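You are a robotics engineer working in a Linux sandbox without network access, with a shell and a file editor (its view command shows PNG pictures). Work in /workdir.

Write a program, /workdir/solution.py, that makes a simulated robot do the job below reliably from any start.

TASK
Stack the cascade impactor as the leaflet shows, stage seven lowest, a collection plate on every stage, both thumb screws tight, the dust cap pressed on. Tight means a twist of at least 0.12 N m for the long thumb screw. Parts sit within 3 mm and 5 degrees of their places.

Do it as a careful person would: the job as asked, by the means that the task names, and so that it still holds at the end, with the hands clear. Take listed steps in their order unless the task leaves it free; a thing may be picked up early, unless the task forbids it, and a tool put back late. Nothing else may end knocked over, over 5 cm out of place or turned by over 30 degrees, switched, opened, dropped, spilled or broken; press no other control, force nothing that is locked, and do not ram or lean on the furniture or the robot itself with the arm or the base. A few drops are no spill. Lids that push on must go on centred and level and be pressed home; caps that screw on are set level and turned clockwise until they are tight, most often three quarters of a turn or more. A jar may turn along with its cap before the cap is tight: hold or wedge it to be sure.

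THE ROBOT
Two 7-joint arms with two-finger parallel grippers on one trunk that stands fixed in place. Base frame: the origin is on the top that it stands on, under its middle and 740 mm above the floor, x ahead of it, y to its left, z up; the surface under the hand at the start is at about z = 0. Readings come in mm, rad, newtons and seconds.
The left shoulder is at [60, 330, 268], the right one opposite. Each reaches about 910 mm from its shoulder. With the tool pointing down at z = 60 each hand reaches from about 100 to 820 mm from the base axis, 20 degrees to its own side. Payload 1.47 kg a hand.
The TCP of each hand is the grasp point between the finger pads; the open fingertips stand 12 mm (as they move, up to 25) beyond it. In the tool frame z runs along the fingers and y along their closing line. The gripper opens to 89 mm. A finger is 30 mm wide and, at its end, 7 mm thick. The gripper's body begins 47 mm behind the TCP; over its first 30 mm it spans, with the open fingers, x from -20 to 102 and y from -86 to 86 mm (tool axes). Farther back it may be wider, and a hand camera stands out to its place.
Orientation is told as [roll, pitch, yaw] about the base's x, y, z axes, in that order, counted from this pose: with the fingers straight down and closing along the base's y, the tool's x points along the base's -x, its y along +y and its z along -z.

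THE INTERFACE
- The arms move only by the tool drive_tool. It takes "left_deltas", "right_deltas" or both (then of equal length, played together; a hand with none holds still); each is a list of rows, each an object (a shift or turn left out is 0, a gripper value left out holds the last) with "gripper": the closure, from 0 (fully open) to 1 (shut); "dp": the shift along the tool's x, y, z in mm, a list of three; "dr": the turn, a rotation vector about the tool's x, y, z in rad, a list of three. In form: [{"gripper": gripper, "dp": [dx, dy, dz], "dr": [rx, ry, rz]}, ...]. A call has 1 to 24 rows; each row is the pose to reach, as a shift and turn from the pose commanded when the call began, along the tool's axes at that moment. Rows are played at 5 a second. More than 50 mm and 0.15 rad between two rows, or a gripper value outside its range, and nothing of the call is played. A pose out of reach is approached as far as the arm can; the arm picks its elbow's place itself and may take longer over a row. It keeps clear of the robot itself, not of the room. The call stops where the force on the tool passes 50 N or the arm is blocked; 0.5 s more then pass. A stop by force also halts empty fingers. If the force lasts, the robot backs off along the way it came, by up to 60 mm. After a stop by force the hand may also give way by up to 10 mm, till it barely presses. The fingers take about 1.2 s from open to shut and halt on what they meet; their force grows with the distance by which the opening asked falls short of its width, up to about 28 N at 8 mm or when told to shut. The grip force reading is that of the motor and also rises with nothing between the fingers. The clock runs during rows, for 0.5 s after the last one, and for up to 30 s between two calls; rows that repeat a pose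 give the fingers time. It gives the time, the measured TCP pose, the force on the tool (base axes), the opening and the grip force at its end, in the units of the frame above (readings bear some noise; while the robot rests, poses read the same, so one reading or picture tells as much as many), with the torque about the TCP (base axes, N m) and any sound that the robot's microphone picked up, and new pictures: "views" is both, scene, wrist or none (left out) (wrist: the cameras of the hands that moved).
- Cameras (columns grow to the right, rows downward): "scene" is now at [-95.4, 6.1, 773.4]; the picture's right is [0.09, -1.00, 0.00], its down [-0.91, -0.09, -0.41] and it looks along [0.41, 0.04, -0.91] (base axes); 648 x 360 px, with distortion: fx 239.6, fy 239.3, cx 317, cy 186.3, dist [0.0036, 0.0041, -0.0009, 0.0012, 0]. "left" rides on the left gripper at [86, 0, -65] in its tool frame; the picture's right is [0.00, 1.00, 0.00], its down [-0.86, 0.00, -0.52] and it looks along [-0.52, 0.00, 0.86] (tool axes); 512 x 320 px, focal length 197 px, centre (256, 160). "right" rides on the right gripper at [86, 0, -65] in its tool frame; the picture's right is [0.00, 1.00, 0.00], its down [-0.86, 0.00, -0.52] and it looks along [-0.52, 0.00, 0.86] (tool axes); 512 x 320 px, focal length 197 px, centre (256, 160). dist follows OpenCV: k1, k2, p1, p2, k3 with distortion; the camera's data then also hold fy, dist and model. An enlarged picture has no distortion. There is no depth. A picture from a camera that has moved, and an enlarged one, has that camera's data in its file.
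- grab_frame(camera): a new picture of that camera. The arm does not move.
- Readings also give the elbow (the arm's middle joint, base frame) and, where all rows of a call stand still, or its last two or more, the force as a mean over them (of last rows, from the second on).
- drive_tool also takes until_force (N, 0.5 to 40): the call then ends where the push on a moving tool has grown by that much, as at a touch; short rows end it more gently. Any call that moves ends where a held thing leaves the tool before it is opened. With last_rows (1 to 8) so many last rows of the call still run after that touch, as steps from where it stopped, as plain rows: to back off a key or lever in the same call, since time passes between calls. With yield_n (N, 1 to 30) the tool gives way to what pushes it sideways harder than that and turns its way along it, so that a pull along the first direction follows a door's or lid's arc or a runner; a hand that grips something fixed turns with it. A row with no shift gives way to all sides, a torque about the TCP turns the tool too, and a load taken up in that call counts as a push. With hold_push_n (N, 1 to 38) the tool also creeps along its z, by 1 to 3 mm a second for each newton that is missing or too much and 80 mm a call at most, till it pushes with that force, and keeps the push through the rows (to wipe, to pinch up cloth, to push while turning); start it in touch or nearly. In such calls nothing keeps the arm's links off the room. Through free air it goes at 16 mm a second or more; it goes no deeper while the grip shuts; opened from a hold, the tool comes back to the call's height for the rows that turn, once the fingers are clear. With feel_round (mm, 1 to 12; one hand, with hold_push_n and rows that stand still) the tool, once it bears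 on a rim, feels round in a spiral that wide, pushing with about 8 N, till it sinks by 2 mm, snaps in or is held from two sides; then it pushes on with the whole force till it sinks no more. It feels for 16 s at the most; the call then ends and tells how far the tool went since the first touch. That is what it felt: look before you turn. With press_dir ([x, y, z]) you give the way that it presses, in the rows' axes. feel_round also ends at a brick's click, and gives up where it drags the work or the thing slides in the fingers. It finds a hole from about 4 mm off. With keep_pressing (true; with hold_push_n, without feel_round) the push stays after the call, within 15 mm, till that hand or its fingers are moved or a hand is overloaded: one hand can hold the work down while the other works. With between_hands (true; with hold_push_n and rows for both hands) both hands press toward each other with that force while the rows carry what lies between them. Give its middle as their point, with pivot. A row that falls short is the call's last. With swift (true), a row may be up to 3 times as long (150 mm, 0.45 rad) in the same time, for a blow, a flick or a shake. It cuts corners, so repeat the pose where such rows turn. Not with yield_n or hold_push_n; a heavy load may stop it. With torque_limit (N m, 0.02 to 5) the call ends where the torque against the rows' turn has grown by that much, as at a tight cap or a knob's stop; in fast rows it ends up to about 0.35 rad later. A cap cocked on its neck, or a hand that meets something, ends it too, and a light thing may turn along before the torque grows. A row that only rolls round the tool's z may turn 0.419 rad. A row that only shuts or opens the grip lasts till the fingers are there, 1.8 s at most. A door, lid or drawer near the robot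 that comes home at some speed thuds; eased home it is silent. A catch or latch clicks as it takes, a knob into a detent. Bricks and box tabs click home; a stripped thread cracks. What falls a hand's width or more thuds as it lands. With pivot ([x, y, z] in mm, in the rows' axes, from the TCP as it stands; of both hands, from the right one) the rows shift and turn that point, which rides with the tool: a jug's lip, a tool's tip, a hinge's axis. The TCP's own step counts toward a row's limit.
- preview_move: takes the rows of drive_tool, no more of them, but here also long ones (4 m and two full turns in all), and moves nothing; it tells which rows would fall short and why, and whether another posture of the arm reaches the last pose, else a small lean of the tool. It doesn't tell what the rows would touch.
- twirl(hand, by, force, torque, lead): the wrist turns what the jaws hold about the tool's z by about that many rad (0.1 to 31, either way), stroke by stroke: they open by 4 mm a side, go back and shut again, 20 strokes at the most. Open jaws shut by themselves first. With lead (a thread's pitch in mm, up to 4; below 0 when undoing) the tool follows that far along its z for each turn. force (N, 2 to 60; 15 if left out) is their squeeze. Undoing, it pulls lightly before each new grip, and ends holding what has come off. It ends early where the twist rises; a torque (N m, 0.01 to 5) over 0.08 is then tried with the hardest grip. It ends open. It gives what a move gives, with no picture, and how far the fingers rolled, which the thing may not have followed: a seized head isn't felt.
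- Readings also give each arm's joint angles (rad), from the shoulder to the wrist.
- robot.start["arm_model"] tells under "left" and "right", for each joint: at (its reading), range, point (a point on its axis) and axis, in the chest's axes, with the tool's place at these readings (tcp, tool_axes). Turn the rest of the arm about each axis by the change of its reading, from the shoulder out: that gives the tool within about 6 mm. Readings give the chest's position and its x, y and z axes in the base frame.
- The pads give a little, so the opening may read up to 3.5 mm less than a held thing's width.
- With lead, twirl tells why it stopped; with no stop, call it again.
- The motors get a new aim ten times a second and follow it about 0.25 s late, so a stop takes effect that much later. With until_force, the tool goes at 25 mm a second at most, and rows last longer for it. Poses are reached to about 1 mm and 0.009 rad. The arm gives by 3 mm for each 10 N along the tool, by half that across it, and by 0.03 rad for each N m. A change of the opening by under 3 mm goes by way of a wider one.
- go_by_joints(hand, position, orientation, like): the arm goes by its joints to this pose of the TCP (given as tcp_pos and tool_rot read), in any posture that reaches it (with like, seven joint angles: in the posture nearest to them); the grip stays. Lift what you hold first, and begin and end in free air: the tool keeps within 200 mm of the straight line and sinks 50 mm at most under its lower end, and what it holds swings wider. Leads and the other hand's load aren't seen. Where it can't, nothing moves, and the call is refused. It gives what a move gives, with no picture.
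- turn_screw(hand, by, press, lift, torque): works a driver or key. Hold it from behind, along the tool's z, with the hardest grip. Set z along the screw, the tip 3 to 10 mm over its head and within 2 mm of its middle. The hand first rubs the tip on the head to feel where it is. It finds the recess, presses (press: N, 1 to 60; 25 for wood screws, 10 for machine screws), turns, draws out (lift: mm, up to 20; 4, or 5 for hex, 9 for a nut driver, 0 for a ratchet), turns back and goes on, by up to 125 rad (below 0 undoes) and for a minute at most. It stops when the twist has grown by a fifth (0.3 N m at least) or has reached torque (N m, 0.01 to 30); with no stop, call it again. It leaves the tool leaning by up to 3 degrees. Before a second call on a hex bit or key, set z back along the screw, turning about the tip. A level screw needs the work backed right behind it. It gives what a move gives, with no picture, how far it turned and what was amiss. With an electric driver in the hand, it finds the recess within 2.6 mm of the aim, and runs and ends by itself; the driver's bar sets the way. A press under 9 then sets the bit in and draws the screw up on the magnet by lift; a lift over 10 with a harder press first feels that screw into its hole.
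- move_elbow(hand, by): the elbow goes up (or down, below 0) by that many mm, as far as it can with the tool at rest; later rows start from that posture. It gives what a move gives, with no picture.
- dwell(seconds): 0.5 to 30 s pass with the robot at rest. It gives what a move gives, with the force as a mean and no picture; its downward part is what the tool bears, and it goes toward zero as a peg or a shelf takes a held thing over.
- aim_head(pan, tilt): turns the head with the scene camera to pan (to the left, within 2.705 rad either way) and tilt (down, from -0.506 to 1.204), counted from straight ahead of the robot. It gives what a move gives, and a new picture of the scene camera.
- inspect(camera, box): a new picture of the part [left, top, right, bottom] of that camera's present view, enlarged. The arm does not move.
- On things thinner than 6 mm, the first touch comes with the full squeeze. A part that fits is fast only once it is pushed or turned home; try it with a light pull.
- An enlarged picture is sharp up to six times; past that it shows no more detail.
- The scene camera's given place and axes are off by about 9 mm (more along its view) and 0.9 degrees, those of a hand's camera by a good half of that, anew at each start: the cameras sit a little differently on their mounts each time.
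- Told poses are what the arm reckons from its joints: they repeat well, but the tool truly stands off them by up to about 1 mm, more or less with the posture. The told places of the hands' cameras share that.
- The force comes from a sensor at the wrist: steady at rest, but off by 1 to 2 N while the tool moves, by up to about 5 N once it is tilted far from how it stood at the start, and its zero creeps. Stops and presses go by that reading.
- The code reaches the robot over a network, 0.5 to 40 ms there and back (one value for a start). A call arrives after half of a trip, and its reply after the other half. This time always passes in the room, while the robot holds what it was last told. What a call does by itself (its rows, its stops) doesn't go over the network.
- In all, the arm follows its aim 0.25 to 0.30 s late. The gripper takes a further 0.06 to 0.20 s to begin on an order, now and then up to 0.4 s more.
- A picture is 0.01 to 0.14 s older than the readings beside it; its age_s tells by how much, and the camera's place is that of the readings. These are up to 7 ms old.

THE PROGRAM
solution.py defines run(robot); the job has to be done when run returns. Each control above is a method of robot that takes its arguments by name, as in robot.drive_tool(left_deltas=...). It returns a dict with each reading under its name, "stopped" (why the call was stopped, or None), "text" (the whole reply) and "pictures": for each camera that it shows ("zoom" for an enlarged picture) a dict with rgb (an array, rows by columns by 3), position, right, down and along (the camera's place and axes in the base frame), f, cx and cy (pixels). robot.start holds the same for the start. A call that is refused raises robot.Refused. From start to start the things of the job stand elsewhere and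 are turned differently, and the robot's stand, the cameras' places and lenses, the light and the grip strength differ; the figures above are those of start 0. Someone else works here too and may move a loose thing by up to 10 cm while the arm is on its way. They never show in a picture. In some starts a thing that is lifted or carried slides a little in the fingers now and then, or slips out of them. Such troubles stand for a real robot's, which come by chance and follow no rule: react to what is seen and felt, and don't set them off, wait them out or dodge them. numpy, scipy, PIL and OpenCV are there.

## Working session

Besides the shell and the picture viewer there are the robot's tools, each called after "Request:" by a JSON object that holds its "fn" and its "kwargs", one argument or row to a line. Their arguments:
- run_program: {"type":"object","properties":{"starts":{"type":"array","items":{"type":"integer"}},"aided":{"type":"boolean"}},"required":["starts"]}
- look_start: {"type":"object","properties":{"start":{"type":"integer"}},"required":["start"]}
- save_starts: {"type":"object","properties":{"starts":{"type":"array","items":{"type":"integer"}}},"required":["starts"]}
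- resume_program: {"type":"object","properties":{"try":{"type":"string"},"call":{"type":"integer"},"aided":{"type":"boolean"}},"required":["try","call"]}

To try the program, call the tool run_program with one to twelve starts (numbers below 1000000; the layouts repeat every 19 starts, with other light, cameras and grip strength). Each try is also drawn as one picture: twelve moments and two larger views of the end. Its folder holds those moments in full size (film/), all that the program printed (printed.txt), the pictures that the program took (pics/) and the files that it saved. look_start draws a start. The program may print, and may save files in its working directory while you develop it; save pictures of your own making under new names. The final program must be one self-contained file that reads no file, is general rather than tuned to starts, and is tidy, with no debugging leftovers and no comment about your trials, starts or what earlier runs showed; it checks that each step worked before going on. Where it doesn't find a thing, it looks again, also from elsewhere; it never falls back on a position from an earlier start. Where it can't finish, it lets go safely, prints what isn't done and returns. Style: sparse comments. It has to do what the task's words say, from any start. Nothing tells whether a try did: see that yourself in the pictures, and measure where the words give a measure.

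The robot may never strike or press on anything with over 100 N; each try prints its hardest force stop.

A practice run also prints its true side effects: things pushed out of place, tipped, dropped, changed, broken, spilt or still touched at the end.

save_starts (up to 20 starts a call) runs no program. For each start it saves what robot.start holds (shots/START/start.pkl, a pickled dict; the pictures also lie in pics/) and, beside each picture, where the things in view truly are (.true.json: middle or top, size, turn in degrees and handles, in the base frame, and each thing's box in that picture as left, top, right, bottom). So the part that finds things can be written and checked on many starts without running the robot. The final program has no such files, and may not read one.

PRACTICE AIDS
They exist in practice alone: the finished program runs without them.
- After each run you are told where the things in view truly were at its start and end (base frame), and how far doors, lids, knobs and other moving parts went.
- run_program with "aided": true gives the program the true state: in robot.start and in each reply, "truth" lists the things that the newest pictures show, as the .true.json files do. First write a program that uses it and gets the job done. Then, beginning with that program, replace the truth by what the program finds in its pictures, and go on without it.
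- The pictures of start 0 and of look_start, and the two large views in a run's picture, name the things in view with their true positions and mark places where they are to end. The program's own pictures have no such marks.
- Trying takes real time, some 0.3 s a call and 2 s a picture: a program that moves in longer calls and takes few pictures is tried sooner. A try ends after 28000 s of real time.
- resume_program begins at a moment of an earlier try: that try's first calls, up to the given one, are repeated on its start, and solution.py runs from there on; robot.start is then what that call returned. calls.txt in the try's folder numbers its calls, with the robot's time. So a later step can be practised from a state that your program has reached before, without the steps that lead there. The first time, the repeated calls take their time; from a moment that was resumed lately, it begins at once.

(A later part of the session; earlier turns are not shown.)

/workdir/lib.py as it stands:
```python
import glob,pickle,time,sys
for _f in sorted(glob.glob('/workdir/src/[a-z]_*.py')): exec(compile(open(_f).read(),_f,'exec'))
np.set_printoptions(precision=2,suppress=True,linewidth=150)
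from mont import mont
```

View /workdir/tmp/m.png

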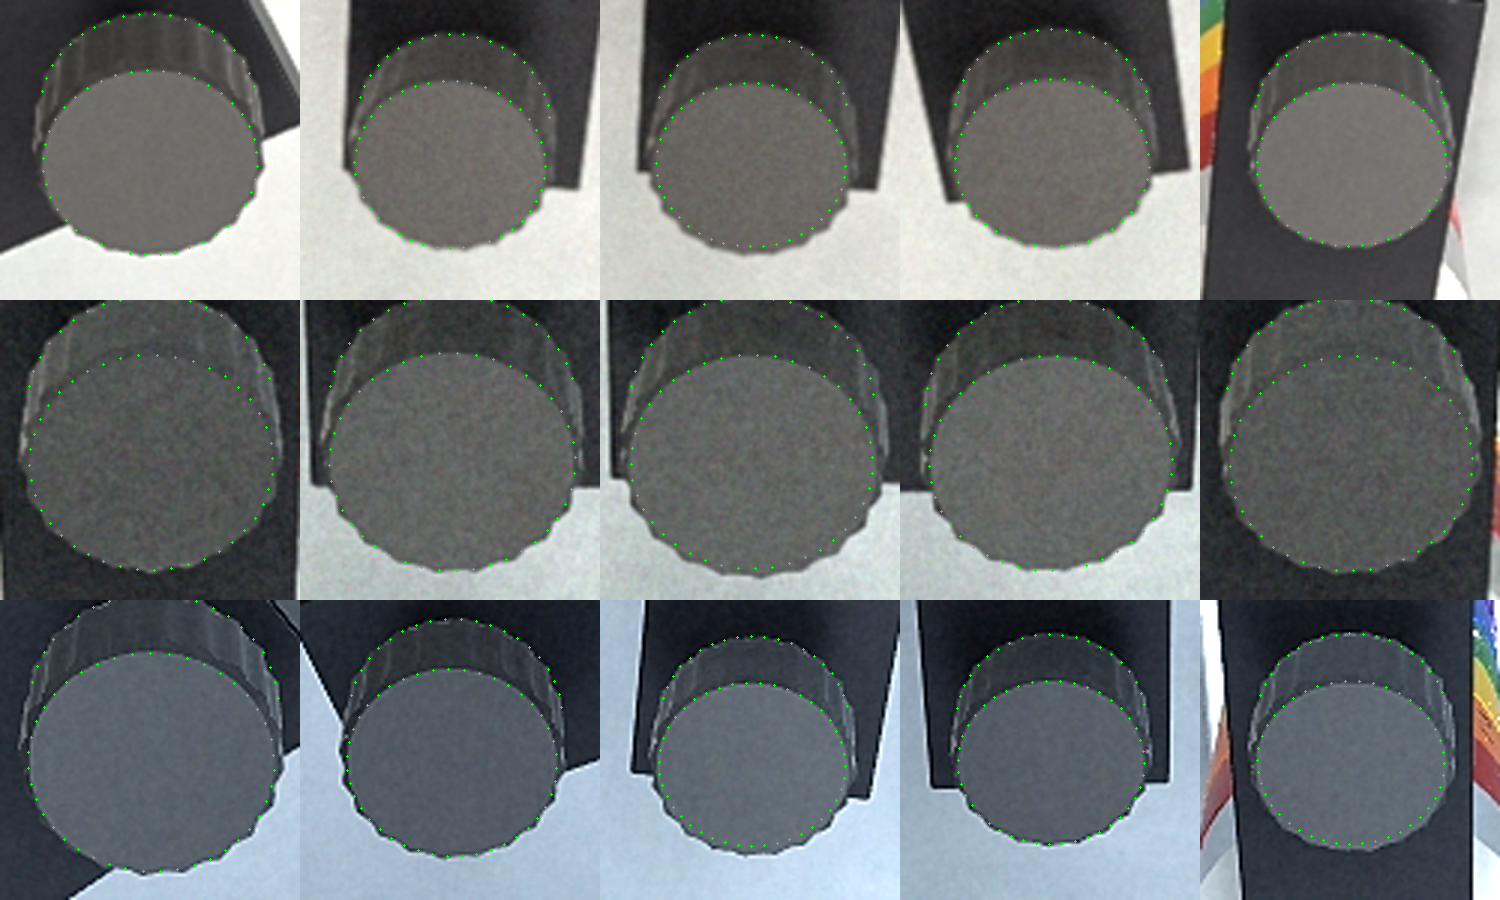

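```bash
cd /workdir; for s in runs/037_start*; do echo "== $s: $(grep -E '^[0-9]+ (post|tight)' $s/debug.txt | sed -E 's/ +/ /g' | tr '\n' ';')"; done; sed -n '/^6[23][0-9] /p;/^64[0-9] /p' runs/037_start222/debug.txt | cut -c1-200; diff <(sed -n '/def insert_screw/,/def screw_at/p' tmp/src_v1/h_job.py 2>/dev/null || true) <(sed -n '/def insert_screw/,/def screw_at/p' src/h_job.py); ls tmp/src_v1; grep -c "not tight" runs/0[23]*/printed.txt | grep -v ":0"
```

```text
== runs/037_start221: 591 post 71.51 [ 0.8 -0.1 0.2] [-0.93 0.15];654 post 72.29 [ 0.7 -0.1 0.5] [-0. 0.2];710 tight True 10.2 proud -0.55;731 tight True 10.2 proud 0.15;
== runs/037_start222: 546 post 71.71 [-0.5 -2.8 -0.9] [-1.47 -0.29];627 post 74.21 [-0.3 -0.3 -0.6] [-3.4 -0.07];630 post 74.69 [-0.6 -0.3 -0.1] [-3.4 -0.07];633 post 74.58 [-0.2 0. 0. ] [-3.4 -0.07];636 post 74.55 [-0.4 0.2 -0.3] [-3.4 -0.07];639 post 70.85 [-0.1 -0.1 0. ] [-3.4 -0.07];716 tight False 45.9 proud 0.75;741 tight True 5.1 proud -0.05;765 tight True 10.2 proud -0.25;
== runs/037_start223: 569 post 71.49 [ 0. -0.2 0.2] [-1.15 0.47];635 post 71.49 [ 0.1 -0.1 0.2] [-0.89 0.12];693 tight True 15.3 proud 0.05;714 tight True 10.2 proud -0.05;
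== runs/037_start224: 617 post 70.92 [-0.4 -0.6 -0.1] [-1.22 -1.02];686 post 71.48 [ 0.3 -1.1 -0.2] [-2.52 -0.55];762 tight False 45.9 proud 2.55;792 tight True 15.3 proud -0.05;814 tight True 10.2 proud 0.35;
== runs/037_start225: 638 post 71.24 [-0.1 -0.2 0.4] [ 0.16 -0.68];708 post 71.23 [0.2 0.3 0.4] [-0.38 -0.22];759 tight True 5.1 proud 0.05;782 tight True 5.1 proud -0.45;
== runs/037_start226: 738 post 71.31 [-0.9 0. -0.4] [ 0.66 -0.54];803 post 70.98 [-0.2 -4. -0.7] [-5.62 -1.09];859 tight True 15.3 proud -0.65;883 tight True 13.8 proud -0.05;
== runs/037_start227: 657 post 71.41 [ 0. -0.1 0.6] [-1.45 3.4 ];727 post 71.52 [-0.1 -0.5 0.7] [-1.56 4.06];801 tight False 45.9 proud 2.45;834 tight True 20.4 proud -0.25;873 tight True 40.8 proud -0.35;
== runs/037_start228: 589 post 70.93 [-1.3 0.2 0.4] [-0.63 -0.2 ];666 post 71.27 [-2.7 -0.3 1.2] [-1.04 -0.31];722 tight True 10.2 proud 0.15;743 tight True 10.2 proud -0.35;
== runs/037_start229: 604 post 71.19 [-1. -0.6 1.8] [-1.08 0.84];684 post 70.96 [-1.1 0.5 1.4] [-0.97 0.83];743 tight True 15.0 proud -0.05;768 tight True 10.2 proud -0.45;
== runs/037_start230: 585 post 71.61 [-5. -3.9 2.4] [-0.7 -0.4];650 post 72.08 [-1.1 -0.5 0.5] [-0.23 -0.23];703 tight True 10.2 proud -0.05;724 tight True 10.2 proud -0.05;
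== runs/037_start231: 590 post 71.41 [ 2. 3.8 -0.3] [0.45 0.81];661 post 70.99 [-2.4 -0.2 1. ] [-1.41 -0.12];716 tight True 5.1 proud -0.45;742 tight True 10.8 proud 0.35;
== runs/037_start232: 593 post 70.75 [-4.1 0.1 0.8] [-1.5 -0.48];660 post 71.07 [-3.5 -2.5 1. ] [-0.75 -1.05];716 tight True 10.2 proud 0.35;738 tight True 10.2 proud 0.25;
620 tip [  0.74   3.79 168.27] 0.51
620 hole [ 296.84 -181.91  203.  ] 0.49 [ 0.  -1.6  0. ] 0.01
624 tipped 0.23
627    * drive_tool right stopped in row 8 (right hand): the force on the tool changed by as much as was asked; the commanded pose now lies on the row's line, as far along as the tool got
627 post 74.21 [-0.3 -0.3 -0.6] [-3.4  -0.07]
630    * drive_tool right stopped in row 8 (right hand): the force on the tool changed by as much as was asked; the commanded pose now lies on the row's line, as far along as the tool got
630 post 74.69 [-0.6 -0.3 -0.1] [-3.4  -0.07]
633    * drive_tool right stopped in row 9 (right hand): the force on the tool changed by as much as was asked; the commanded pose now lies on the row's line, as far along as the tool got
633 post 74.58 [-0.2  0.   0. ] [-3.4  -0.07]
636    * drive_tool right stopped in row 9 (right hand): the force on the tool changed by as much as was asked; the commanded pose now lies on the row's line, as far along as the tool got
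636 post 74.55 [-0.4  0.2 -0.3] [-3.4  -0.07]
639    * drive_tool right stopped in row 12 (right hand): the force on the tool changed by as much as was asked; the commanded pose now lies on the row's line, as far along as the tool got
639 post 70.85 [-0.1 -0.1  0. ] [-3.4  -0.07]
641 STATE
646 knob left [ 296.84 -181.91   71.  ] (array([ 300.12, -180.61,   71.  ]), 0.5566024780273438) [ 1.11  0.31  0.03  1.39 -0.01  1.45  0.36]
0a1,19
>     def insert_screw(self, side):
>         arm, yaw = self.fetch('screw', SCREW, lambda: self.post(side) + SCREW_HOME * UP, lift=170)
>         hole = self.enter_yoke(arm, side, yaw)
>         post = hole * [1, 1, 0] + limited((self.post(side) - hole) * [1, 1, 0], 2)
>         for aim in post + np.vstack([np.zeros(3), 2.5 * heading(YAWS[::6]), 5 * heading(YAWS[1::3])]):
>             tip = aim + (POST_HEIGHT + 4) * UP
>             axes = spin(np.cross(UP, unit(hole - tip))) @ arm.load.tool_pose(tip, yaw)[1]
>             arm.move(tip - axes @ arm.load.at, axes, step=4, until_force=4)
>             if arm.height_over(tip) < 3:
>                 arm.shift(-14 * UP, step=1, until_force=4)
>             DEBUG('post', arm.height_over(post), arm.read('force'), (self.post(side) - hole)[:2])
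>             if abs(arm.height_over(post) - SCREW_START + 0.5) < 2.6:
>                 self.stack.append(Thing(SCREW, np.r_[hole[:2], SCREW_START]))
>                 return self.let_go(arm, 80)
>             arm.shift(max(-arm.height_over(tip), 3) * UP, step=3)
>         arm.move(*arm.load.tool_pose(hole + 30 * UP, yaw), step=4)
>         raise Trouble('the screw does not find its post')
> 
>     def screw_at(self, side):
a_geometry.py
b_parts.py
c_vision.py
d_arm.py
e_bench.py
f_handling.py
g_job.py
src
runs/037_start222/printed.txt:1
runs/037_start224/printed.txt:1
runs/037_start227/printed.txt:1
```

```bash
cd /workdir; cat src/f_handling.py
```

```text
# ---------------------------------------------------------------- taking parts up and setting them down

YAWS = np.arange(24) * np.pi / 12
LEANS = ([0.0], [-0.2, 0.25], [-0.4, 0.5, 0.75])
FINGER_GAP = 11.0
RELAY_COST = 0.8


def grasp_pose(kind, at, axes):
    """The TCP for a grasp; leaning fingers take the part near their lower corner."""
    dip = axes[2, 0]
    contact = np.array([-np.clip(40 * dip, -8, 8), 0, fingertip(kind.width)])
    return at + (kind.bite + 5 * abs(dip)) * UP - axes @ contact


def lean_cost(lean):
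    return abs(lean) + 0.4 * (abs(lean) > 0.1) + 0.15 * (lean > 0.1)


def grasp_poses(thing, lean):
    yaws = thing.yaw + np.array([0, np.pi]) if thing.kind in (YOKE, ROD) else YAWS
    return [(grasp_pose(thing.kind, thing.at, axes), axes, lean_cost(lean)) for axes in down(yaws, lean)]


def fingers_for(kind):
    return hand_spheres(kind.width + FINGER_GAP, kind.width)


def ideal_load(kind, lean):
    at, axes = np.zeros(3), down(0, lean)
    return Load(Thing(kind, at), (grasp_pose(kind, at, axes), axes), at, np.eye(3))


def yaw_of(axes):
    return bearing(axes[:, 1]) - np.pi / 2


class Handling(Bench):
    def calibrate(self, arm):
        """Finds how the camera sits on the hand by looking at one part from several sides."""
        marks = [thing for thing in self.things if thing.kind not in (BASE, YOKE)]
        for mark in sorted(marks, key=lambda t: abs(apart(t.at, shoulder(arm.hand)) - 380) - 300 * (t.kind is STAGE)):
            outward = bearing(mark.at - shoulder(arm.hand)) + np.pi
            tcp = mark.at + (mark.kind.height + 130) * UP
            ways = [self.plan([arm], [(tcp, down(outward + twist), 0)], arm.spheres(), 90) for twist in (-1.7, 0, 1.7)]
            if all(way and way.cost < 1 for way in ways):
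                break
        else:
            raise Blocked(f'nothing to calibrate the {arm.hand} camera on')
        top = mark.kind.height * UP
        sightings = []
        for way in ways:
            for q in way.postures[[-1, 0]] if self.approach(way) else []:
                self.go(arm, q)
                view = arm.close_up(mark.at + mark.kind.outline[:, 0], 28 + mark.kind.border)
                seen = examine(view, mark.kind, mark.at, 30, 30)
                if seen:
                    at = view.fit(seen.kind.outline, seen.at, np.eye(3), 2, 6)[0]
                    sightings.append((view.told, (at + top - view.position) @ view.axes))
                    mark.at[:2] = np.mean([told.position + told.axes @ point for told, point in sightings], 0)[:2]

        def misfit(x):
            rows = [x[:3] / [6, 6, 12], x[3:6] / 0.012, [(x[8] - mark.at[2] - top[2]) / 0.5]]
            for told, point in sightings:
                view = arm.mounted(told, x[:6])
                expected = (x[6:] - view.position) @ view.axes
                rows += [(expected[:2] / expected[2] * point[2] - point[:2]) / 0.12, [expected[2] - point[2]]]
            return np.concatenate(rows)

        fit = least_squares(misfit, np.r_[arm.mount, mark.at + top], loss='soft_l1', x_scale='jac')
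        DEBUG('calib', arm.hand, mark.name, len(sightings), fit.x[:3], fit.x[3:6] * 1000, fit.x[6:], fit.fun[7:])
        if len(sightings) < 5 or np.any(np.sort(np.abs(fit.fun[7:]))[-2:] > [6, 12]):
            self.doubt(mark.at)
            self.failed_ways += ways
            raise Trouble(f'the {arm.hand} camera could not be calibrated')
        arm.mount, arm.calibrated = fit.x[:6], True

    def reach(self, planner, opening):
        """Brings an empty hand to the top of a way that the planner gives, and gives that way."""
        for way in filter(None, (planner() for _ in range(5))):
            if not way.arm.calibrated:
                self.calibrate(way.arm)
            elif way.arm.grip(opening) and self.approach(way):
                return way
        raise Blocked('no hand gets there')

    def doubt(self, at):
        self.unseen = np.maximum(self.unseen, 20 * np.exp(-(apart(self.cells, at) / 110) ** 2))

    def find(self, name):
        for look in range(8):
            if self.named(name):
                return self.named(name)
            if look == 2:
                for arm in self.arms:
                    with suppress(Blocked):
                        self.withdraw(arm)
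                self.unseen = np.maximum(self.unseen, 1)
                self.scan(self.overview(0.0)[1], True)
            else:
                self.look_elsewhere()
        colour, _, noun = name.rpartition(' ')
        self.fallen = next((Thing(kind, self.fell_at, colour=colour) for kind in SECTIONS if kind.name == noun), None)
        raise Trouble(f'the {name} is nowhere to be seen')

    def plan_grasp(self, thing, arms, lean=0.0):
        lift = 80 if thing.kind is SCREW else HOVER
        return self.plan(arms, grasp_poses(thing, lean), fingers_for(thing.kind), lift, thing)

    def plan_release(self, arms, load, at, yaws, lift=HOVER):
        poses = [(*load.tool_pose(at, yaw), lean_cost(load.lean)) for yaw in yaws]
        return self.plan(arms, poses, fingers_for(load.thing.kind), lift, raised=8)

    def placers(self, kind, goal, yaws, lift):
        """The (arm, lean) grasps with which a part can be put in its place, the best first, with their extra cost."""
        costs = {}
        for leans in LEANS:
            for arm, lean in product(self.arms, leans):
                way = self.plan_release([arm], ideal_load(kind, lean), goal, yaws, lift)
                if way and not (kind is SCREW and lean > 0.3):
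                    costs[arm, lean] = way.cost
            if kind is not SCREW and min(costs.values(), default=9) < 1.4:
                break
        if not costs:
            raise Blocked(f'no hand gets at the place of the {kind.name}')
        return {grasp: costs[grasp] - min(costs.values()) for grasp in sorted(costs, key=costs.get)}

    def choose(self, things, placers):
        """The part to take and the way to it, by a grasp that can also place it where possible."""
        best, choice = np.inf, None
        for leans, thing in product(LEANS, things):
            relay = np.inf if thing.kind is SCREW else RELAY_COST + 2 * thing.relayed
            for arm, lean in product(self.arms, leans):
                onward = min(placers.get((arm, lean), np.inf), relay)
                way = onward + lean_cost(lean) + 0.3 < best and self.plan_grasp(thing, [arm], lean)
                if way and way.cost + onward < best:
                    best, choice = way.cost + onward, (thing, way)
            if best < 1.4 + lean_cost(leans[0]) - any(lean for _, lean in list(placers)[:1]):
                break
        if not choice:
            self.reconsider(things[0])
            raise Blocked(f'no hand gets at the {things[0].name}')
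        return choice

    def reconsider(self, thing):
        """Looks again for a part that is out of reach, and trims the margin round the leaflet if it stands in that."""
        gap = block_distance(thing.at, leaflet_blocks(*self.leaflet, 0)) - thing.kind.width / 2
        self.fixtures[:-1] = leaflet_blocks(*self.leaflet, np.clip(gap, -8, 8))
        self.doubt(thing.at)
        self.look_elsewhere()
        for yoke in self.named('yoke') if thing.kind is YOKE else []:
            if not self.plan_grasp(yoke, self.arms):
                yoke.at = yoke.at + self.pull_clear(yoke)

    def drag(self, arm, kind, by, force):
        """Slides the grasped part over the table, lets go, and tells how far the hand got with it."""
        start = arm.pose[0]
        arm.shift(by, step=3, until_force=force)
        by = (arm.pose[0] - start) * [1, 1, 0]
        DEBUG('dragged', kind.name, by, arm.read('force'), arm.read('moment'))
        arm.grip(kind.width + FINGER_GAP)
        arm.shift(HOVER * UP, step=15)
        return by

    def pull_clear(self, thing):
        """Drags a long part, by any stretch that a hand gets at, to where it has more room; gives the shift."""
        kind, blocks, shifts = thing.kind, self.blocks(thing), 35 * heading(YAWS)
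        along = np.outer(np.linspace(-0.8, 0.8, 9) * kind.length, heading(thing.yaw))
        poses = [pose for at, lean in product(thing.at + along[2:-2], (0.0, -0.2, 0.25, 0.5))
                 for pose in grasp_poses(Thing(kind, at, thing.yaw), lean)]
        way = self.reach(partial(self.plan, self.arms, poses, fingers_for(kind), HOVER, thing), 50)
        if not self.grasp(way.arm, thing, way.axes, way.tcp):
            self.failed_ways.append(way)
            raise Trouble(f'the {thing.name} could not be pulled clear')
        q, reached = follow(way.arm.hand, np.array([way.arm.joints] * len(shifts)), way.tcp + shifts, way.axes)
        free = reached & (self.space(way.arm, thing).clearance(q) > 1)
        room = sum(block_distance(thing.at + along + shifts[:, None] + z * UP, blocks).min(1) for z in (0, 150))
        return self.drag(way.arm, kind, shifts[np.argmax(room + 1000 * free)] * free.any(), 8)

    def pick(self, name, placers):
        """Takes a part up, and gives the arm that holds it."""
        for _ in range(9):
            base = self.find('base')[0]
            things = sorted(self.find(name), key=lambda t: (not t.relayed, apart(t.at, base.at)))
            thing, way = self.choose(things, placers)
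            arm, kind, planned = way.arm, thing.kind, thing.at.copy()
            if not arm.calibrated:
                self.calibrate(arm)
                continue
            arm.grip(max(kind.width + FINGER_GAP, 50))
            if not self.approach(way):
                continue
            self.scan(arm.picture(), False)
            thing = min(self.named(name) or [thing], key=lambda t: apart(t.at, planned))
            if apart(thing.at, planned) > 25:
                continue
            slack = 22 if thing.rough else 8
            view = arm.close_up(thing.at + kind.outline[:, 0] @ turn(2, thing.yaw).T, slack + kind.border)
            seen = examine(view, kind, thing.at, slack, 4, thing.yaw)
            DEBUG('seen', name, arm.hand, planned, seen and (seen.name, seen.at, round(seen.score, 2)), 'cost %.2f' % way.cost, way.postures[0])
            if not seen or not seen.resembles(thing):
                self.things = [t for t in self.things if t is not thing]
                self.doubt(planned)
                self.failed_ways.append(way)
                continue
            top = seen.at + kind.height * UP
            seen.at = view.on_plane(view.pixels(top), planned[2] + kind.height) - kind.height * UP
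            self.note(seen)
            if thing in self.things:
                self.things[self.things.index(thing)] = seen
            if seen.name == name:
                if self.take(arm, seen, way.axes):
                    return arm
                self.failed_ways.append(way)
        raise Trouble(f'the {name} could not be taken up')

    def grasp(self, arm, thing, axes, tcp=None):
        """Shuts the fingers on a part that stands below the hand; goes back up if that does not work."""
        kind = thing.kind
        tcp, rise = grasp_pose(kind, thing.at, axes) if tcp is None else tcp, way_up(thing, axes)
        above = tcp + (arm.aim[0] - tcp)[2] * rise
        if not hand_fits(fingers_for(kind), tcp, above, axes, self.blocks(thing), -1):
            return False
        if not (arm.reaches(tcp, axes) and arm.move(above, axes)):
            return False
        arm.grip(kind.width + FINGER_GAP)
        there = arm.move(tcp + 45 * rise, step=20) and arm.move(tcp, step=5, until_force=5)
        if there:
            arm.settle(np.zeros(3), tcp, 0.8, level=True)
        width = arm.grip(0) if there else 0
        DEBUG('grip', there, width, arm.read('finger_force'), arm.read('force'), arm.pose[0] - tcp)
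        if -4.5 < width - kind.width < 1.5:
            return True
        arm.grip(kind.width + FINGER_GAP)
        arm.move(above)
        return False

    def take(self, arm, thing, axes):
        """Grasps a part and lifts it; tells whether that worked."""
        if thing.kind is YOKE:
            axes = turn(2, wrap(thing.yaw - yaw_of(axes), np.pi)) @ axes
        height = arm.aim[0][2]
        if not self.grasp(arm, thing, axes):
            return False
        arm.load = Load(thing, arm.pose, thing.at, turn(2, yaw_of(axes)))
        arm.load.at[1], arm.load.axes = 0, axes.T @ turn(2, yaw_of(axes))
        self.things = [other for other in self.things if other is not thing and self.lacking(other.name)]
        arm.shift((height - arm.aim[0][2]) * way_up(thing, axes), step=12)
        return True

    def check_load(self, arm):
        thing = arm.load.thing
        if not arm.holds():
            raise Dropped(f'the {thing.name} has slipped out')
        if thing.kind is SCREW and arm.load.lean < -0.3:
            self.measure_knob(arm)
        elif thing is not self.fallen:
            self.measure_load(arm)
        if thing.kind is SCREW:
            self.check_tip(arm, arm.close_up(arm.on_load(SCREW_TIP[:, 0]), 27), 22)

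    def measure_knob(self, arm):
        """Measures how far along its axis a screw sits in the fingers, from the side."""
        view, up = arm.close_up(arm.on_load(SCREW.waist * UP), 40), arm.load.axes.T[2:]
        tcp, axes = view.tool
        tips = arm.load.at + np.linspace(-5, 5, 51)[:, None] * up
        arm.load.at = tips[support([view], SCREW, tcp + (tips + SCREW.waist * up) @ axes.T, up @ axes.T, 0).argmax()]

    def measure_load(self, arm):
        """Measures how the part sits in the fingers."""
        load, kind = arm.load, arm.load.thing.kind
        view = arm.close_up(arm.on_load(kind.outline[:, 0]), kind.border + 3)
        tcp, axes = view.tool
        at, turned, score = view.fit(kind.outline, tcp + axes @ load.at, axes @ load.axes, (14, 1.5), 8)
        tipped = view.fit(kind.outline, at, turned, (3, 0.5), 4, (0, 0.3, 0))
        DEBUG('load', load.at, (at - tcp) @ axes, round(score, 2), (tipped[0] - tcp) @ axes, rotvec(turned.T @ tipped[1])[1].round(3), round(tipped[2], 2))
        if kind is not SCREW and tipped[2] > 1.15 * score and norm(rotvec(turned.T @ tipped[1])) > 0.03:
            at, turned, score = tipped
        if score < 0.15:
            raise Trouble(f'the {load.thing.name} sits badly in the fingers')
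        arm.load = Load(load.thing, view.tool, at, turned)

    def check_tip(self, arm, view, slack):
        """Measures how the held screw slants."""
        tcp, axes = view.tool
        at, turned = tcp + axes @ arm.load.at, axes @ arm.load.axes
        fits = [view.fit(SCREW_TIP, at, turned, (reach, slack), pivot=np.zeros(3)) for reach in {slack, min(slack, 6)}]
        tip, _, score = max(fits, key=lambda fit: fit[2] / (1 + (norm(fit[0] - at) / 40) ** 2))
        DEBUG('tip', (tip - tcp) @ axes, score)
        if score < 0.2:
            raise Trouble('the screw sits badly in the fingers')
        knob = at + SCREW.height * turned[:, 2]
        up = unit(knob - tip)
        arm.load = Load(arm.load.thing, view.tool, knob - SCREW.height * up, spin(np.cross(turned[:, 2], up)) @ turned)

    def lower(self, arm, goal, yaw, entry, force=5.0):
        """Lowers the load until it touches, and tells how far above the goal that is."""
        tcp, axes = arm.load.tool_pose(goal, yaw)
        if not (arm.move(np.r_[tcp[:2], arm.aim[0][2]], axes) and arm.move(tcp + (entry + 22) * UP, step=15)):
            raise Trouble(f'the way down with the {arm.load.thing.name} was cut short')
        if arm.move(tcp + entry * UP, step=4, until_force=force):
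            arm.settle(arm.load.at, goal)
            arm.shift(-(entry + 4) * UP, step=0.8, until_force=force)
        return arm.height_over(goal)

    def let_go(self, arm, rise=HOVER):
        thing, arm.load = arm.load.thing, None
        arm.grip(thing.kind.width + FINGER_GAP)
        arm.shift(rise * UP, step=15)
        return thing

    def room(self, kind, spots, yaws):
        """The gap round a part that is set down at each of these spots with each of these turns."""
        along = np.unique(np.linspace(-0.55, 0.55, 5) * (kind.length - kind.width))
        points = spots[..., None, None, :] + heading(yaws)[:, None] * along[:, None] - 20 * UP
        return block_distance(points, self.blocks()).min(-1) - kind.width / 2

    def free_spots(self, kind, arms):
        hull = cv2.convexHull(np.array(self.on_table)[:, :2].astype(np.float32))
        cells = grid(np.arange(100, 650, 12.0), np.arange(-650, 651, 12.0), [0.0])
        cells = cells[[cv2.pointPolygonTest(hull, tuple(cell[:2]), False) > 0 for cell in cells]]
        cells = cells[apart(cells, self.named('base')[0].at) > 120]
        room = self.room(kind, cells, YAWS[:12 if kind is YOKE else 1]).max(1)
        from_tall = block_distance(cells + 70 * UP, [b for b in self.blocks() if b[-1] > 70])
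        strain = sum(np.maximum(np.abs(apart(cells, shoulder(arm.hand)) - 400) - 120, 0) for arm in arms)
        merit = np.minimum(room, 35) + np.minimum(from_tall, 140) / 2 - strain / 4 - apart(cells, arms[0].pose[0]) / 50
        return distinct(cells[room > 10][np.argsort(-merit[room > 10])], 40, 10)

    def plan_put_down(self, arm, spot):
        kind = arm.load.thing.kind
        yaws = YAWS + wrap(arm.load.thing.yaw, YAWS[1])
        if kind is not SCREW:
            yaws = yaws[self.room(kind, spot, yaws) > 8]
        return self.plan_release([arm], arm.load, spot, yaws)

    def good_spots(self, arm, placers):
        """Spots for the load, first those from which one of these grasps takes it on easily."""
        thing, grasps, spare = arm.load.thing, list(placers.items())[:3], []
        for spot in self.free_spots(thing.kind, [arm] + [taker for (taker, _), _ in grasps[:1]]):
            way = self.plan_put_down(arm, spot)
            if way:
                there = Thing(thing.kind, spot, yaw_of(way.axes))
                onward = [(self.plan_grasp(there, [taker], lean), extra - lean_cost(lean))
                          for (taker, lean), extra in grasps]
                cost = min((grasp.cost + extra if grasp else np.inf for grasp, extra in onward), default=0)
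                cost += way.cost - lean_cost(arm.load.lean)
                if cost < 1.5:
                    yield spot
                else:
                    spare.append((cost, spot))
        yield from (spot for _, spot in sorted(spare, key=lambda entry: entry[0])[:4])
        yield thing.at * [1, 1, 0]

    def set_aside(self, arm, placers):
        thing = arm.load.thing
        for spot in [thing.at] * 3 if thing.kind is SCREW else self.good_spots(arm, placers):
            way = self.plan_put_down(arm, spot)
            if not way or not self.approach(way):
                continue
            self.scan(arm.picture(), False)
            if thing.kind is not SCREW and self.room(thing.kind, spot, np.array([yaw_of(way.axes)])) < 4:
                continue
            self.check_load(arm)
            gap = self.lower(arm, spot, yaw_of(way.axes), STAND_HEIGHT if thing.kind is SCREW else 4)
            DEBUG('aside', spot, gap, way.cost)
            if gap > 4:
                arm.shift((HOVER - gap) * UP)
                continue
            self.let_go(arm)
            thing.at, thing.yaw, thing.relayed = spot.copy(), yaw_of(way.axes), True
            self.things.append(thing)
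            return
        raise Blocked(f'no free spot for the {thing.name}')
```

```bash
cd /workdir; sed -n '/def enter_yoke/,/def screw_at/p' tmp/final_v1.py; for s in 222 224 226 227; do echo == $s; sed -n '/placed yoke/,/tight /p' runs/037_start$s/debug.txt | grep -E "^[0-9]+ (placed|locate|hole|post|knob|tip |load|over)" | cut -c1-150; grep -B4 "placed yoke" runs/037_start$s/debug.txt | grep locate; done
```

```text
    def enter_yoke(self, arm, side, yaw):
        """Threads the held screw through the yoke, which would tip unfelt if the tip missed the hole."""
        yoke = self.stacked(YOKE)[0]
        for nudge in (0, 0, 0.7, -0.7, 1.4, -1.4):
            self.check_load(arm)
            level = self.yoke_slope(arm, side)
            hole = yoke.at + side * POST_SPAN * heading(yoke.yaw) + YOKE.height * UP
            arm.move(*arm.load.tool_pose(hole + 24 * UP, yaw), step=10)
            view = arm.close_up(hole, 15)
            self.check_tip(arm, view, 4)
            hole, _, score = view.fit(YOKE_HOLE, hole, np.eye(3), 5, pivot=np.zeros(3))
            if score < 0.2:
                continue
            aim = hole + nudge * heading(yaw)
            arm.move(*arm.load.tool_pose(aim + 2.5 * UP, yaw), step=5)
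            arm.settle(arm.load.at, aim, 0.2)
            if arm.shift(-6.5 * UP, step=0.8, until_force=3) and self.yoke_slope(arm, side) - level < 0.045:
                if arm.shift(-25 * UP, step=2, until_force=3):
                    return hole
            arm.move(arm.load.tool_pose(aim + 30 * UP, yaw)[0], step=3)
        raise Trouble('the screw does not go through the yoke')

    def insert_screw(self, side):
        arm, yaw = self.fetch('screw', SCREW, lambda: self.post(side) + SCREW_HOME * UP, lift=170)
        hole = self.enter_yoke(arm, side, yaw)
        along = heading(self.base.yaw)
        slant = (self.post(side) - hole) @ along
        post = self.post(side) - (slant - np.clip(slant, -1.5, 1.5)) * along
        arm.move(arm.load.tool_pose(post + (YOKE_TOP - 45) * UP, yaw)[0], step=4, until_force=3)
        for aim in [post, *(post + 2.5 * heading(YAWS[::6]))]:
            if arm.move(arm.load.tool_pose(aim + (POST_HEIGHT + 4) * UP, yaw)[0], step=5, until_force=4):
                arm.shift(-14 * UP, step=1, until_force=4)
            if abs(arm.height_over(post) - SCREW_START + 0.5) < 2.6:
                break
            arm.shift(max(POST_HEIGHT + 4 - arm.height_over(post), 3) * UP, step=3)
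        else:
            raise Trouble('the screw does not find its post')
        self.stack.append(Thing(SCREW, np.r_[hole[:2], SCREW_START]))
        self.let_go(arm, 80)

    def screw_at(self, side):
== 222
507 placed yoke gap -0.86 [-0.3  1.1  3.1] [ 0.11 -0.63 -0.86] drift [1.96 0.4 ]
510 locate [ 335.91 -225.85  192.  ] [-0.1 -0.1  1.1] -0.0 0.62
528 over right 0.0 cost 0.66 [ 0.25 -0.53 -0.05  2.49 -0.03  1.18 -0.05]
529 load [  0.02   0.   168.3 ] [  0.11  -0.18 167.81] 0.55 [  1.91  -0.15 167.53] 0.01 0.56
530 tip [  0.2    0.04 167.81] 0.46
533 tip [  0.17   0.08 167.81] 0.43
533 hole [ 375.92 -270.23  203.  ] 0.55 [-0.39 -0.01  0.  ] -0.0
546 post 71.71 [-0.5 -2.8 -0.9] [-1.47 -0.29]
550 knob right [ 375.92 -270.23   71.  ] (array([ 376.06, -271.18,   71.  ]), 0.582960307598114) [ 0.23 -0.52 -0.03  2.26 -0.02  1.42 -0.05]
597 over right 0.0 cost 0.69 [ 0.58 -0.7  -0.01  2.6  -0.01  1.24  0.05]
598 load [  0.52   0.   167.7 ] [  0.05  -0.35 167.55] 0.53 [  1.39  -0.35 167.43] 0.01 0.54
599 tip [ -5.39   3.8  167.55] 0.43
602 tip [ -5.35   4.03 167.4 ] 0.21
602 hole [ 296.66 -181.76  203.  ] 0.28 [-0.32 -1.58  0.  ] 0.01
616 load [ -5.35   4.03 167.4 ] [ -6.04   3.92 168.18] 0.49 [  2.19   3.97 167.41] 0.05 0.56
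617 tip [  0.43   3.72 168.41] 0.41
620 tip [  0.74   3.79 168.27] 0.51
620 hole [ 296.84 -181.91  203.  ] 0.49 [ 0.  -1.6  0. ] 0.01
627 post 74.21 [-0.3 -0.3 -0.6] [-3.4  -0.07]
630 post 74.69 [-0.6 -0.3 -0.1] [-3.4  -0.07]
633 post 74.58 [-0.2  0.   0. ] [-3.4  -0.07]
636 post 74.55 [-0.4  0.2 -0.3] [-3.4  -0.07]
639 post 70.85 [-0.1 -0.1  0. ] [-3.4  -0.07]
646 knob left [ 296.84 -181.91   71.  ] (array([ 300.12, -180.61,   71.  ]), 0.5566024780273438) [ 1.11  0.31  0.03  1.39 -0.01  1.45  0.36]
679 knob left [ 300.12 -180.61   65.65] None [ 1.04  0.31  0.11  1.4  -0.03  1.43  0.36]
494 locate [ 335.23 -226.54  160.  ] [0.67 0.69 1.5 ] 0.0 0.64
495 locate [ 334.98 -227.12    0.  ] [-1.03  0.88 -0.22] -0.02 0.4
== 224
588 placed yoke gap -0.27 [-0.6 -1.2 -0.5] [ 0.52  0.74 -0.27] drift [0.31 0.52]
591 locate [210.1   52.09 192.  ] [ 1.04  0.44 -0.13] -0.0 0.64
606 over right 0.0 cost 0.63 [ 1.26 -0.4  -0.11  2.39 -0.05  1.15 -0.4 ]
607 load [ -0.36   0.   168.7 ] [ -0.58  -0.61 168.81] 0.53 [  0.87  -0.59 168.63] 0.01 0.54
608 tip [ -1.     0.92 168.81] 0.43
611 tip [ -0.99   0.75 168.8 ] 0.39
611 hole [211.83  -7.4  203.  ] 0.46 [1.01 0.5  0.  ] 0.01
617 post 70.92 [-0.4 -0.6 -0.1] [-1.22 -1.02]
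624 knob left [211.83  -7.4   71.  ] None [ 1.19 -0.37 -0.03  2.15 -0.01  1.36 -0.41]
672 over right 0.0 cost 0.70 [ 1.75 -0.02 -0.5   2.02 -0.01  1.14  0.21]
673 load [ -0.73   0.   168.4 ] [ -0.19  -0.6  168.16] 0.5 [ -2.48  -0.54 168.54] -0.01 0.51
674 tip [ -2.45   1.7  168.16] 0.52
677 tip [ -2.58   1.75 168.13] 0.48
677 hole [211.48 112.12 203.  ] 0.4 [0.88 0.03 0.  ] 0.01
686 post 71.48 [ 0.3 -1.1 -0.2] [-2.52 -0.55]
692 knob left [211.48 112.12  71.  ] (array([213.27, 111.49,  71.  ]), 0.518526017665863) [ 0.96 -0.74  0.    2.4   0.    1.48 -0.61]
725 knob left [213.27 111.49  65.65] None [ 0.94 -0.74  0.01  2.41  0.01  1.47 -0.62]
581 locate [210.67  51.75 160.  ] [-0.57  0.34  0.45] 0.0 0.55
582 locate [209.73  51.74   0.  ] [ 0.05 -0.17 -0.42] 0.0 0.34
== 226
704 placed yoke gap -0.53 [-0.7  0.4 -0.8] [ 0.49 -0.08 -0.53] drift [-0.17  0.38]
707 locate [214.56 302.24 192.  ] [ 0.35 -0.02  0.54] -0.0 0.64
723 over left 0.0 cost 0.66 [-0.22 -1.21  0.02  2.81  0.01  1.54  0.05]
724 load [  0.25   0.   168.3 ] [  0.35   0.18 168.2 ] 0.56 [  0.35   0.18 168.2 ] 0.0 0.56
725 tip [ -0.11   0.15 168.2 ] 0.49
728 tip [ -0.16   0.13 168.2 ] 0.49
728 hole [220.93 362.   203.  ] 0.56 [-0.69  0.18  0.  ] 0.0
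738 post 71.31 [-0.9  0.  -0.4] [ 0.66 -0.54]
742 knob left [220.93 362.    71.  ] (array([220.53, 361.95,  71.  ]), 0.5810464024543762) [-0.21 -1.13  0.    2.56  0.01  1.71  0.05]
786 over left 0.0 cost 0.66 [ 0.52 -1.17  0.01  2.8   0.01  1.52 -0.  ]
787 load [ -0.26   0.   168.2 ] [ -0.11   0.08 168.54] 0.54 [  0.4    0.08 168.54] 0.0 0.54
788 tip [ -0.39   0.4  168.54] 0.33
791 tip [ -0.42   0.62 168.54] 0.38
791 hole [213.49 243.34 203.  ] 0.56 [4.71 0.82 0.  ] 0.09
803 post 70.98 [-0.2 -4.  -0.7] [-5.62 -1.09]
807 knob left [213.49 243.34  71.  ] (array([215.04, 242.23,  71.  ]), 0.5973340272903442) [ 0.48 -1.06  0.01  2.54  0.02  1.68 -0.03]
840 knob left [215.04 242.23  65.65] (array([214.41, 242.64,  65.65]), 0.546093225479126) [ 0.53 -1.07 -0.01  2.56 -0.    1.66  0.  ]
698 locate [214.84 302.02 160.  ] [-0.28  0.22  0.94] 0.0 0.6
699 locate [215.12 299.29   0.  ] [-0.38  2.57  0.  ] 0.0 0.38
== 227
620 placed yoke gap -0.92 [-0.3 -0.2  0.5] [ 0.48  0.12 -0.92] drift [ 1.27 -2.48]
623 locate [ 353.28 -321.35  192.  ] [ 0.44 -0.87  0.  ] 0.0 0.65
637 over right 0.0 cost 0.66 [-0.08 -0.48 -0.02  2.46 -0.01  1.17 -0.1 ]
638 load [ -0.91   0.   168.4 ] [ -0.25   0.02 167.92] 0.61 [  0.26   0.02 167.81] 0.0 0.61
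639 tip [ -1.33   0.03 167.92] 0.42
642 tip [ -1.36  -0.01 167.92] 0.43
642 hole [ 389.98 -369.87  203.  ] 0.45 [ 0.24 -0.88  0.  ] -0.0
657 post 71.41 [ 0.  -0.1  0.6] [-1.45  3.4 ]
661 knob right [ 389.98 -369.87   71.  ] (array([ 391.23, -369.99,   71.  ]), 0.5349870324134827) [-0.08 -0.5  -0.04  2.24 -0.    1.4  -0.11]
708 over right 0.0 cost 0.66 [ 0.2  -0.76  0.02  2.63  0.02  1.27 -0.05]
709 load [  0.    0.  168.3] [  0.26  -0.09 167.82] 0.53 [  1.95  -0.03 167.64] 0.01 0.54
710 tip [ -0.34   3.06 167.82] 0.52
713 tip [ -0.34   3.25 167.78] 0.46
713 hole [ 317.04 -275.33  203.  ] 0.51 [ 0.93 -1.08  0.  ] 0.01
727 post 71.52 [-0.1 -0.5  0.7] [-1.56  4.06]
731 knob right [ 317.04 -275.33   71.  ] (array([ 318.58, -275.53,   71.  ]), 0.5375860929489136) [ 0.19 -0.75 -0.01  2.41  0.03  1.48 -0.08]
764 knob right [ 318.58 -275.53   65.65] None [ 0.11 -0.75  0.06  2.42  0.05  1.47  0.94]
610 locate [ 353.48 -321.    160.  ] [-0.2  -0.35  1.5 ] 0.0 0.58
611 locate [ 352.32 -318.59    0.  ] [-0.32 -0.28 -1.24] -0.0 0.38
```

```bash
cd /workdir; for s in runs/037_start*; do echo "$s: $(grep -E 'placed (.* stage|cone|yoke)' $s/debug.txt | sed -E 's/.*drift//; s/ +/ /g' | tr '\n' ' ')"; done; grep -E '^[0-9]+ (placed|locate|over|load)' runs/037_start227/debug.txt | cut -c1-130 | head -80 | grep -vE "^xx" | awk '{print}' | sed -n '1,48p'
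```

```text
runs/037_start221:  [0. 0.]  [0.05 0.01]  [0.1 0.69]  [0.22 0.42]  [-0.08 0.58]  [-0.05 0.46]  [0.06 0.18]  [ 0.6 -0.32]  [0.59 0.62] 
runs/037_start222:  [0. 0.]  [-0.06 -0.26]  [0.28 0.25]  [-0.25 0.05]  [0.23 0.53]  [-0.42 0.59]  [0.34 0.28]  [0.02 0.25]  [1.96 0.4 ] 
runs/037_start223:  [0. 0.]  [0.34 0.03]  [-0.13 -0.02]  [ 0.54 -0.18]  [ 1.12 -0.36]  [0.92 0.2 ]  [-0.07 -0.1 ]  [0.12 0.58]  [ 0.71 -0.62] 
runs/037_start224:  [0. 0.]  [-0.68 0.4 ]  [-0.06 0.19]  [1.2 0.21]  [1.28 0.23]  [ 0.45 -0.49]  [ 0.75 -0.25]  [ 1.26 -0.18]  [0.31 0.52] 
runs/037_start225:  [0. 0.]  [0.06 0.82]  [0.28 1.12]  [-0.65 0.97]  [-0.44 0.86]  [-0.71 1.03]  [-0.59 0.84]  [-0.78 0.65]  [-1.62 -0.66]  [-1.17 -0.83]  [-1.51 -0.62]  [-1.24 -0.91]  [0.39 0.34] 
runs/037_start226:  [0. 0.]  [0.03 0.6 ]  [-0.25 0.77]  [-0.35 0.98]  [-0.15 1.12]  [-0.31 1.99]  [0.03 2.15]  [0.16 2.59]  [-0.17 0.38] 
runs/037_start227:  [0. 0.]  [ 0.42 -0.45]  [ 0.34 -1.07]  [ 0.16 -1.82]  [ 0.06 -1.56]  [ 0.26 -1.6 ]  [ 0.98 -1.39]  [ 1.21 -1.8 ]  [ 1.27 -2.48] 
runs/037_start228:  [0. 0.]  [0.18 0.45]  [0.14 0.68]  [-0.09 -0.42]  [0.44 0.06]  [ 0.03 -0.27]  [-0.07 -0.82]  [ 0.12 -1.18]  [-0.14 -0.29] 
runs/037_start229:  [0. 0.]  [ 0.1 -0.13]  [0.2 0.77]  [-0.08 0.2 ]  [-0.19 -0.11]  [-0.42 -0.24]  [-0.14 -0.35]  [-0.51 0.44]  [ 1.27 -0.31] 
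runs/037_start230:  [0. 0.]  [ 0.19 -0.4 ]  [ 0.47 -0.17]  [0.12 0.02]  [0.58 0.37]  [0.32 0.18]  [0.49 0.06]  [0.91 0.12]  [1.31 0.55] 
runs/037_start231:  [0. 0.]  [0.55 1.69]  [0.55 2.07]  [1.09 2.27]  [0.68 2.54]  [-0.07 1.55]  [0.82 1.63]  [-0.1 1.02]  [-0.1 -0.58] 
runs/037_start232:  [0. 0.]  [0.43 0.61]  [ 0.3 -0.08]  [0.43 0.73]  [0.65 0.47]  [ 0.78 -0.4 ]  [ 0.55 -0.41]  [-0.03 -0.25]  [1.08 0.15] 
122 over right 0.0 cost 0.91 [-0.01 -0.28  0.01  2.85  0.    0.57  0.25]
123 load [ 0.1  0.  27.5] [-0.03  0.01 26.76] 0.42 [-1.03  0.04 27.65] -0.02 0.49
124 locate [ 355.29 -332.73   34.  ] [-3.18 14.09  0.2 ] 0.0 0.5
133 placed filter gap 0.45 [ 0.   0.  -0.1] [ 0.05 -0.11  0.45] drift [0. 0.]
136 locate [ 352.11 -318.64   36.2 ] [ 0.22 -1.    0.  ] 0.0 0.38
153 load [ 0.06  0.   25.1 ] [ 0.87 -0.17 24.27] 0.39 [ 0.62 -0.17 24.43] -0.01 0.42
179 over right 0.0 cost 0.80 [ 0.06 -0.28 -0.03  2.86 -0.01  0.56  0.05]
180 load [-0.15  0.   25.2 ] [-0.09  0.04 24.28] 0.48 [-0.11  0.02 24.28] -0.0 0.48
181 locate [ 352.11 -318.64   34.  ] [0.21 0.05 0.13] 0.0 0.47
185 placed black stage gap 0.89 [-0.2  0.6  0.1] [0.19 0.13 0.89] drift [0. 0.]
188 locate [ 352.32 -318.59   34.13] [ 0.61 -0.24  0.49] 0.0 0.56
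201 over right 0.0 cost 0.91 [ 0.06 -0.35 -0.03  2.84 -0.01  0.65  0.05]
202 load [-0.32  0.   27.5 ] [-0.46  0.03 26.76] 0.5 [-0.46  0.03 26.76] -0.0 0.5
203 locate [ 352.93 -318.83   52.  ] [-0.36 -0.13  0.39] 0.0 0.55
209 placed plate gap 0.36 [-0.7  0.2  0.4] [0.27 0.23 0.36] drift [ 0.25 -0.37]
212 locate [ 352.57 -318.96   54.39] [ 0.87 -0.19  0.31] 0.0 0.61
227 over right 0.0 cost 0.79 [ 0.06 -0.34 -0.03  2.85 -0.01  0.64  0.05]
228 load [-0.45  0.   25.4 ] [-0.2   0.03 24.76] 0.52 [-0.3   0.02 24.83] -0.0 0.52
229 locate [ 352.93 -318.83   52.  ] [-0.18 -0.21  0.3 ] 0.0 0.43
233 placed purple stage gap 0.84 [-0.6  0.6  0. ] [-0.29  0.27  0.84] drift [ 0.42 -0.45]
236 locate [ 352.74 -319.04   52.3 ] [-0.1  -0.05  0.14] 0.0 0.59
249 over right 0.0 cost 0.92 [ 0.06 -0.41 -0.03  2.82 -0.02  0.73  0.05]
250 load [-0.46  0.   27.3 ] [-0.48  0.03 26.41] 0.49 [-0.26  0.04 26.2 ] 0.01 0.49
251 locate [ 352.64 -319.09   70.  ] [ 0.07 -0.46  0.54] 0.0 0.61
259 placed plate gap 0.16 [-0.5  0.5 -0.4] [-0.15 -0.08  0.16] drift [ 0.39 -0.96]
262 locate [ 352.72 -319.55   72.54] [ 0.08 -0.69 -0.34] 0.0 0.6
275 over right 0.0 cost 0.80 [ 0.06 -0.4  -0.03  2.83 -0.02  0.71  0.05]
276 load [ 0.21  0.   25.3 ] [ 0.51  0.03 24.59] 0.52 [ 0.39  0.03 24.66] -0.0 0.52
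277 locate [ 352.64 -319.09   70.  ] [ 0.02 -0.57  0.39] 0.0 0.46
285 placed blue stage gap 0.52 [-0.4  0.3  0.4] [-0.2  -0.12  0.52] drift [ 0.34 -1.07]
288 locate [ 352.66 -319.66   70.39] [ 0.11 -0.64  0.  ] 0.0 0.6
301 over right 0.0 cost 0.92 [ 0.07 -0.46 -0.03  2.8  -0.02  0.81  0.05]
302 load [-0.15  0.   27.4 ] [-0.4   0.04 26.94] 0.47 [-0.39  0.04 26.94] 0.0 0.48
303 locate [ 352.77 -320.3    88.  ] [-0.26 -0.06  0.34] 0.0 0.62
311 placed plate gap 0.21 [-0.1  0.1  0.4] [-0.07  0.3   0.21] drift [ 0.19 -1.77]
314 locate [ 352.51 -320.36   90.34] [ 0.39 -0.16  0.  ] 0.0 0.58
334 load [-0.2  0.  25.1] [ 0.38 -0.1  24.02] 0.41 [ 0.18 -0.11 24.15] -0.01 0.44
361 over right 0.0 cost 0.79 [ 0.07 -0.45 -0.03  2.8  -0.02  0.79  0.05]
362 load [ 0.06  0.   25.5 ] [ 0.64  0.02 24.64] 0.5 [ 0.47  0.03 24.74] -0.01 0.52
363 locate [ 352.77 -320.3    88.  ] [-0.29 -0.11  0.13] 0.0 0.48
367 placed green stage gap 0.74 [-0.1 -0.1  0.2] [0.06 0.64 0.74] drift [ 0.16 -1.82]
370 locate [ 352.48 -320.41   88.13] [0.02 0.22 0.42] 0.0 0.59
383 over right 0.0 cost 0.90 [ 0.07 -0.51 -0.03  2.77 -0.02  0.88  0.05]
384 load [ 0.23  0.   27.6 ] [ 0.61  0.04 26.89] 0.5 [ 0.77  0.03 26.72] 0.01 0.51
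385 locate [ 352.5  -320.19  106.  ] [0.12 0.02 0.24] 0.0 0.61
397 placed plate gap 0.48 [0.1 0.  0.3] [0.29 0.28 0.48] drift [ 0.31 -1.59]
400 locate [ 352.63 -320.18  108.24] [ 0.56 -0.04  0.31] 0.0 0.59
413 over right 0.0 cost 0.81 [ 0.07 -0.5  -0.03  2.78 -0.02  0.86  0.05]
```

```bash
cd /workdir; cat build.py; echo ----; cat dev/replay.py; echo ----; head -c 1200 dev/screw3.py; echo; echo ----; cat st.py; cat ed.py
```

```text
import sys,glob,base64,zlib
parts=sorted(glob.glob('/workdir/src/[a-z]_*.py'))
s=''.join(open(p).read().rstrip('\n')+'\n' for p in parts)
for extra in sys.argv[1:]:
    if extra.endswith('.pkl'): s+='\nimport base64,zlib\nSTATE=pickle.loads(zlib.decompress(base64.b64decode(%r)))\n'%base64.b64encode(zlib.compress(open(extra,'rb').read()))
    else: s+='\n\n'+open(extra).read()
open('/workdir/solution.py','w').write(s)
compile(s,'solution.py','exec')
print(len(s.split('\n')),'lines')
----
def run(robot):
    np.set_printoptions(precision=2,suppress=True,linewidth=200)
    j=Job(robot);L,R=j.arms
    for arm in j.arms:
        azimuth = bearing(arm.pose[0] - shoulder(arm.hand)) * joint_signs(arm.hand)[0]
        arm.jump(np.array([azimuth, -0.6, 0, 1.9, 0, 1.84, arm.joints[6]]))
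        arm.jump(PARKED + azimuth * np.eye(7)[0])
    j.call('aim_head',pan=0,tilt=1.2)
    L.jump(np.array([.8,-.45,0,1.3,0,2.29,0]))
    for q in ([1.5,-0.45,0,1.3,0,2.29,0],[2.52,-0.45,0.03,1.29,0.02,2.29,-0.04],[0.86,-0.95,-0.41,1.83,0.68,1.93,0.28]):
        t=j.readings['time'];R.jump(np.array(q));print(np.array(q),R.joints,R.read('elbow'),round(j.readings['time']-t,1))
    print(j.readings['text'][-600:])
----
def run(robot):
    j=_restore(robot,STATE)
    try:
        for a in j.arms: a.aim=a.pose
        j.arms[1].mount[2]-=1.3;L=j.arms[0]
        j.base.at[:2]=258,165.2;j.stack[-1].at[2]=192;j.stack[-2].at[2]=160;j.stack[-1].yaw=j.base.yaw
        _MISS.append(np.array([0,1.8,0]))
        for s in (1,-1): j.insert_screw(s);truth(j,L)
        for s in (-1,1): j.tighten(s);truth(j,L)
        j.press_cap()
    except Exception: print(traceback.format_exc()[-700:])
    _save(j)

----
from lib import *
import lib
lib.DEBUG=DEBUG=lambda *a:print('   D',*a)
_K={k.name:k for k in (BASE,STAGE,PLATE,FILTER,CONE,YOKE,SCREW,CAP)}
def _u(d):
    t=Thing(_K[d['kind']],d['at']);t.__dict__.update({**d,'kind':t.kind});return t
class R0: pass
def restore(run,n,verbose=True):
    s=pickle.load(open(f'runs/{run}/state{n}.pkl','rb'));r=R0()
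    pic=dict(position=np.zeros(3),right=[1.,0,0],down=[0,1.,0],along=[0,0,1.],f=197.0,cx=256,cy=160,rgb=np.zeros((320,512,3),np.uint8))
    r.start={**s['readings'],'pictures':{'left':pic,'right':pic}}
    j=Job(r);j.things=[_u(d) for d in s['things']];j.stack=[_u(d) for d in s['stack']];j.__dict__.update(s['rest'])
    for a,d in zip(j.arms,s['arms']):
        a.__dict__.update(d['d'])
        def jump(q,a=a):
            if verbose: print('jump',a.hand,a.joints,'->',q)
            j.readings[a.hand+'_joint angles']=q;p,ax=tool_pose(a.hand,q);j.readings[a.hand+'_tcp_pos']=p;a.aim=p,ax
            j.readings[a.hand+'_tool_rot']=Rotation.from_matrix(ax@DOWN).as_euler('xyz')
        a.jump=jump
    return j
def states(run): return sorted(int(p.split('state')[-1][:-4]) for p in glob.glob(f'runs/{run}/state*.pkl'))
def edit(p,*pairs):
    p='/workdir/'+p;s=open(p).read()
    for a,b in pairs:
        assert a in s,(p,a)
        s=s.replace(a,b)
    open(p,'w').write(s)
def swap(p,start,end,new):
    p='/workdir/'+p;s=open(p).read();a=s.index(start);b=s.index(end,a+1) if end else len(s)
    open(p,'w').write(s[:a]+new+s[b:])
```

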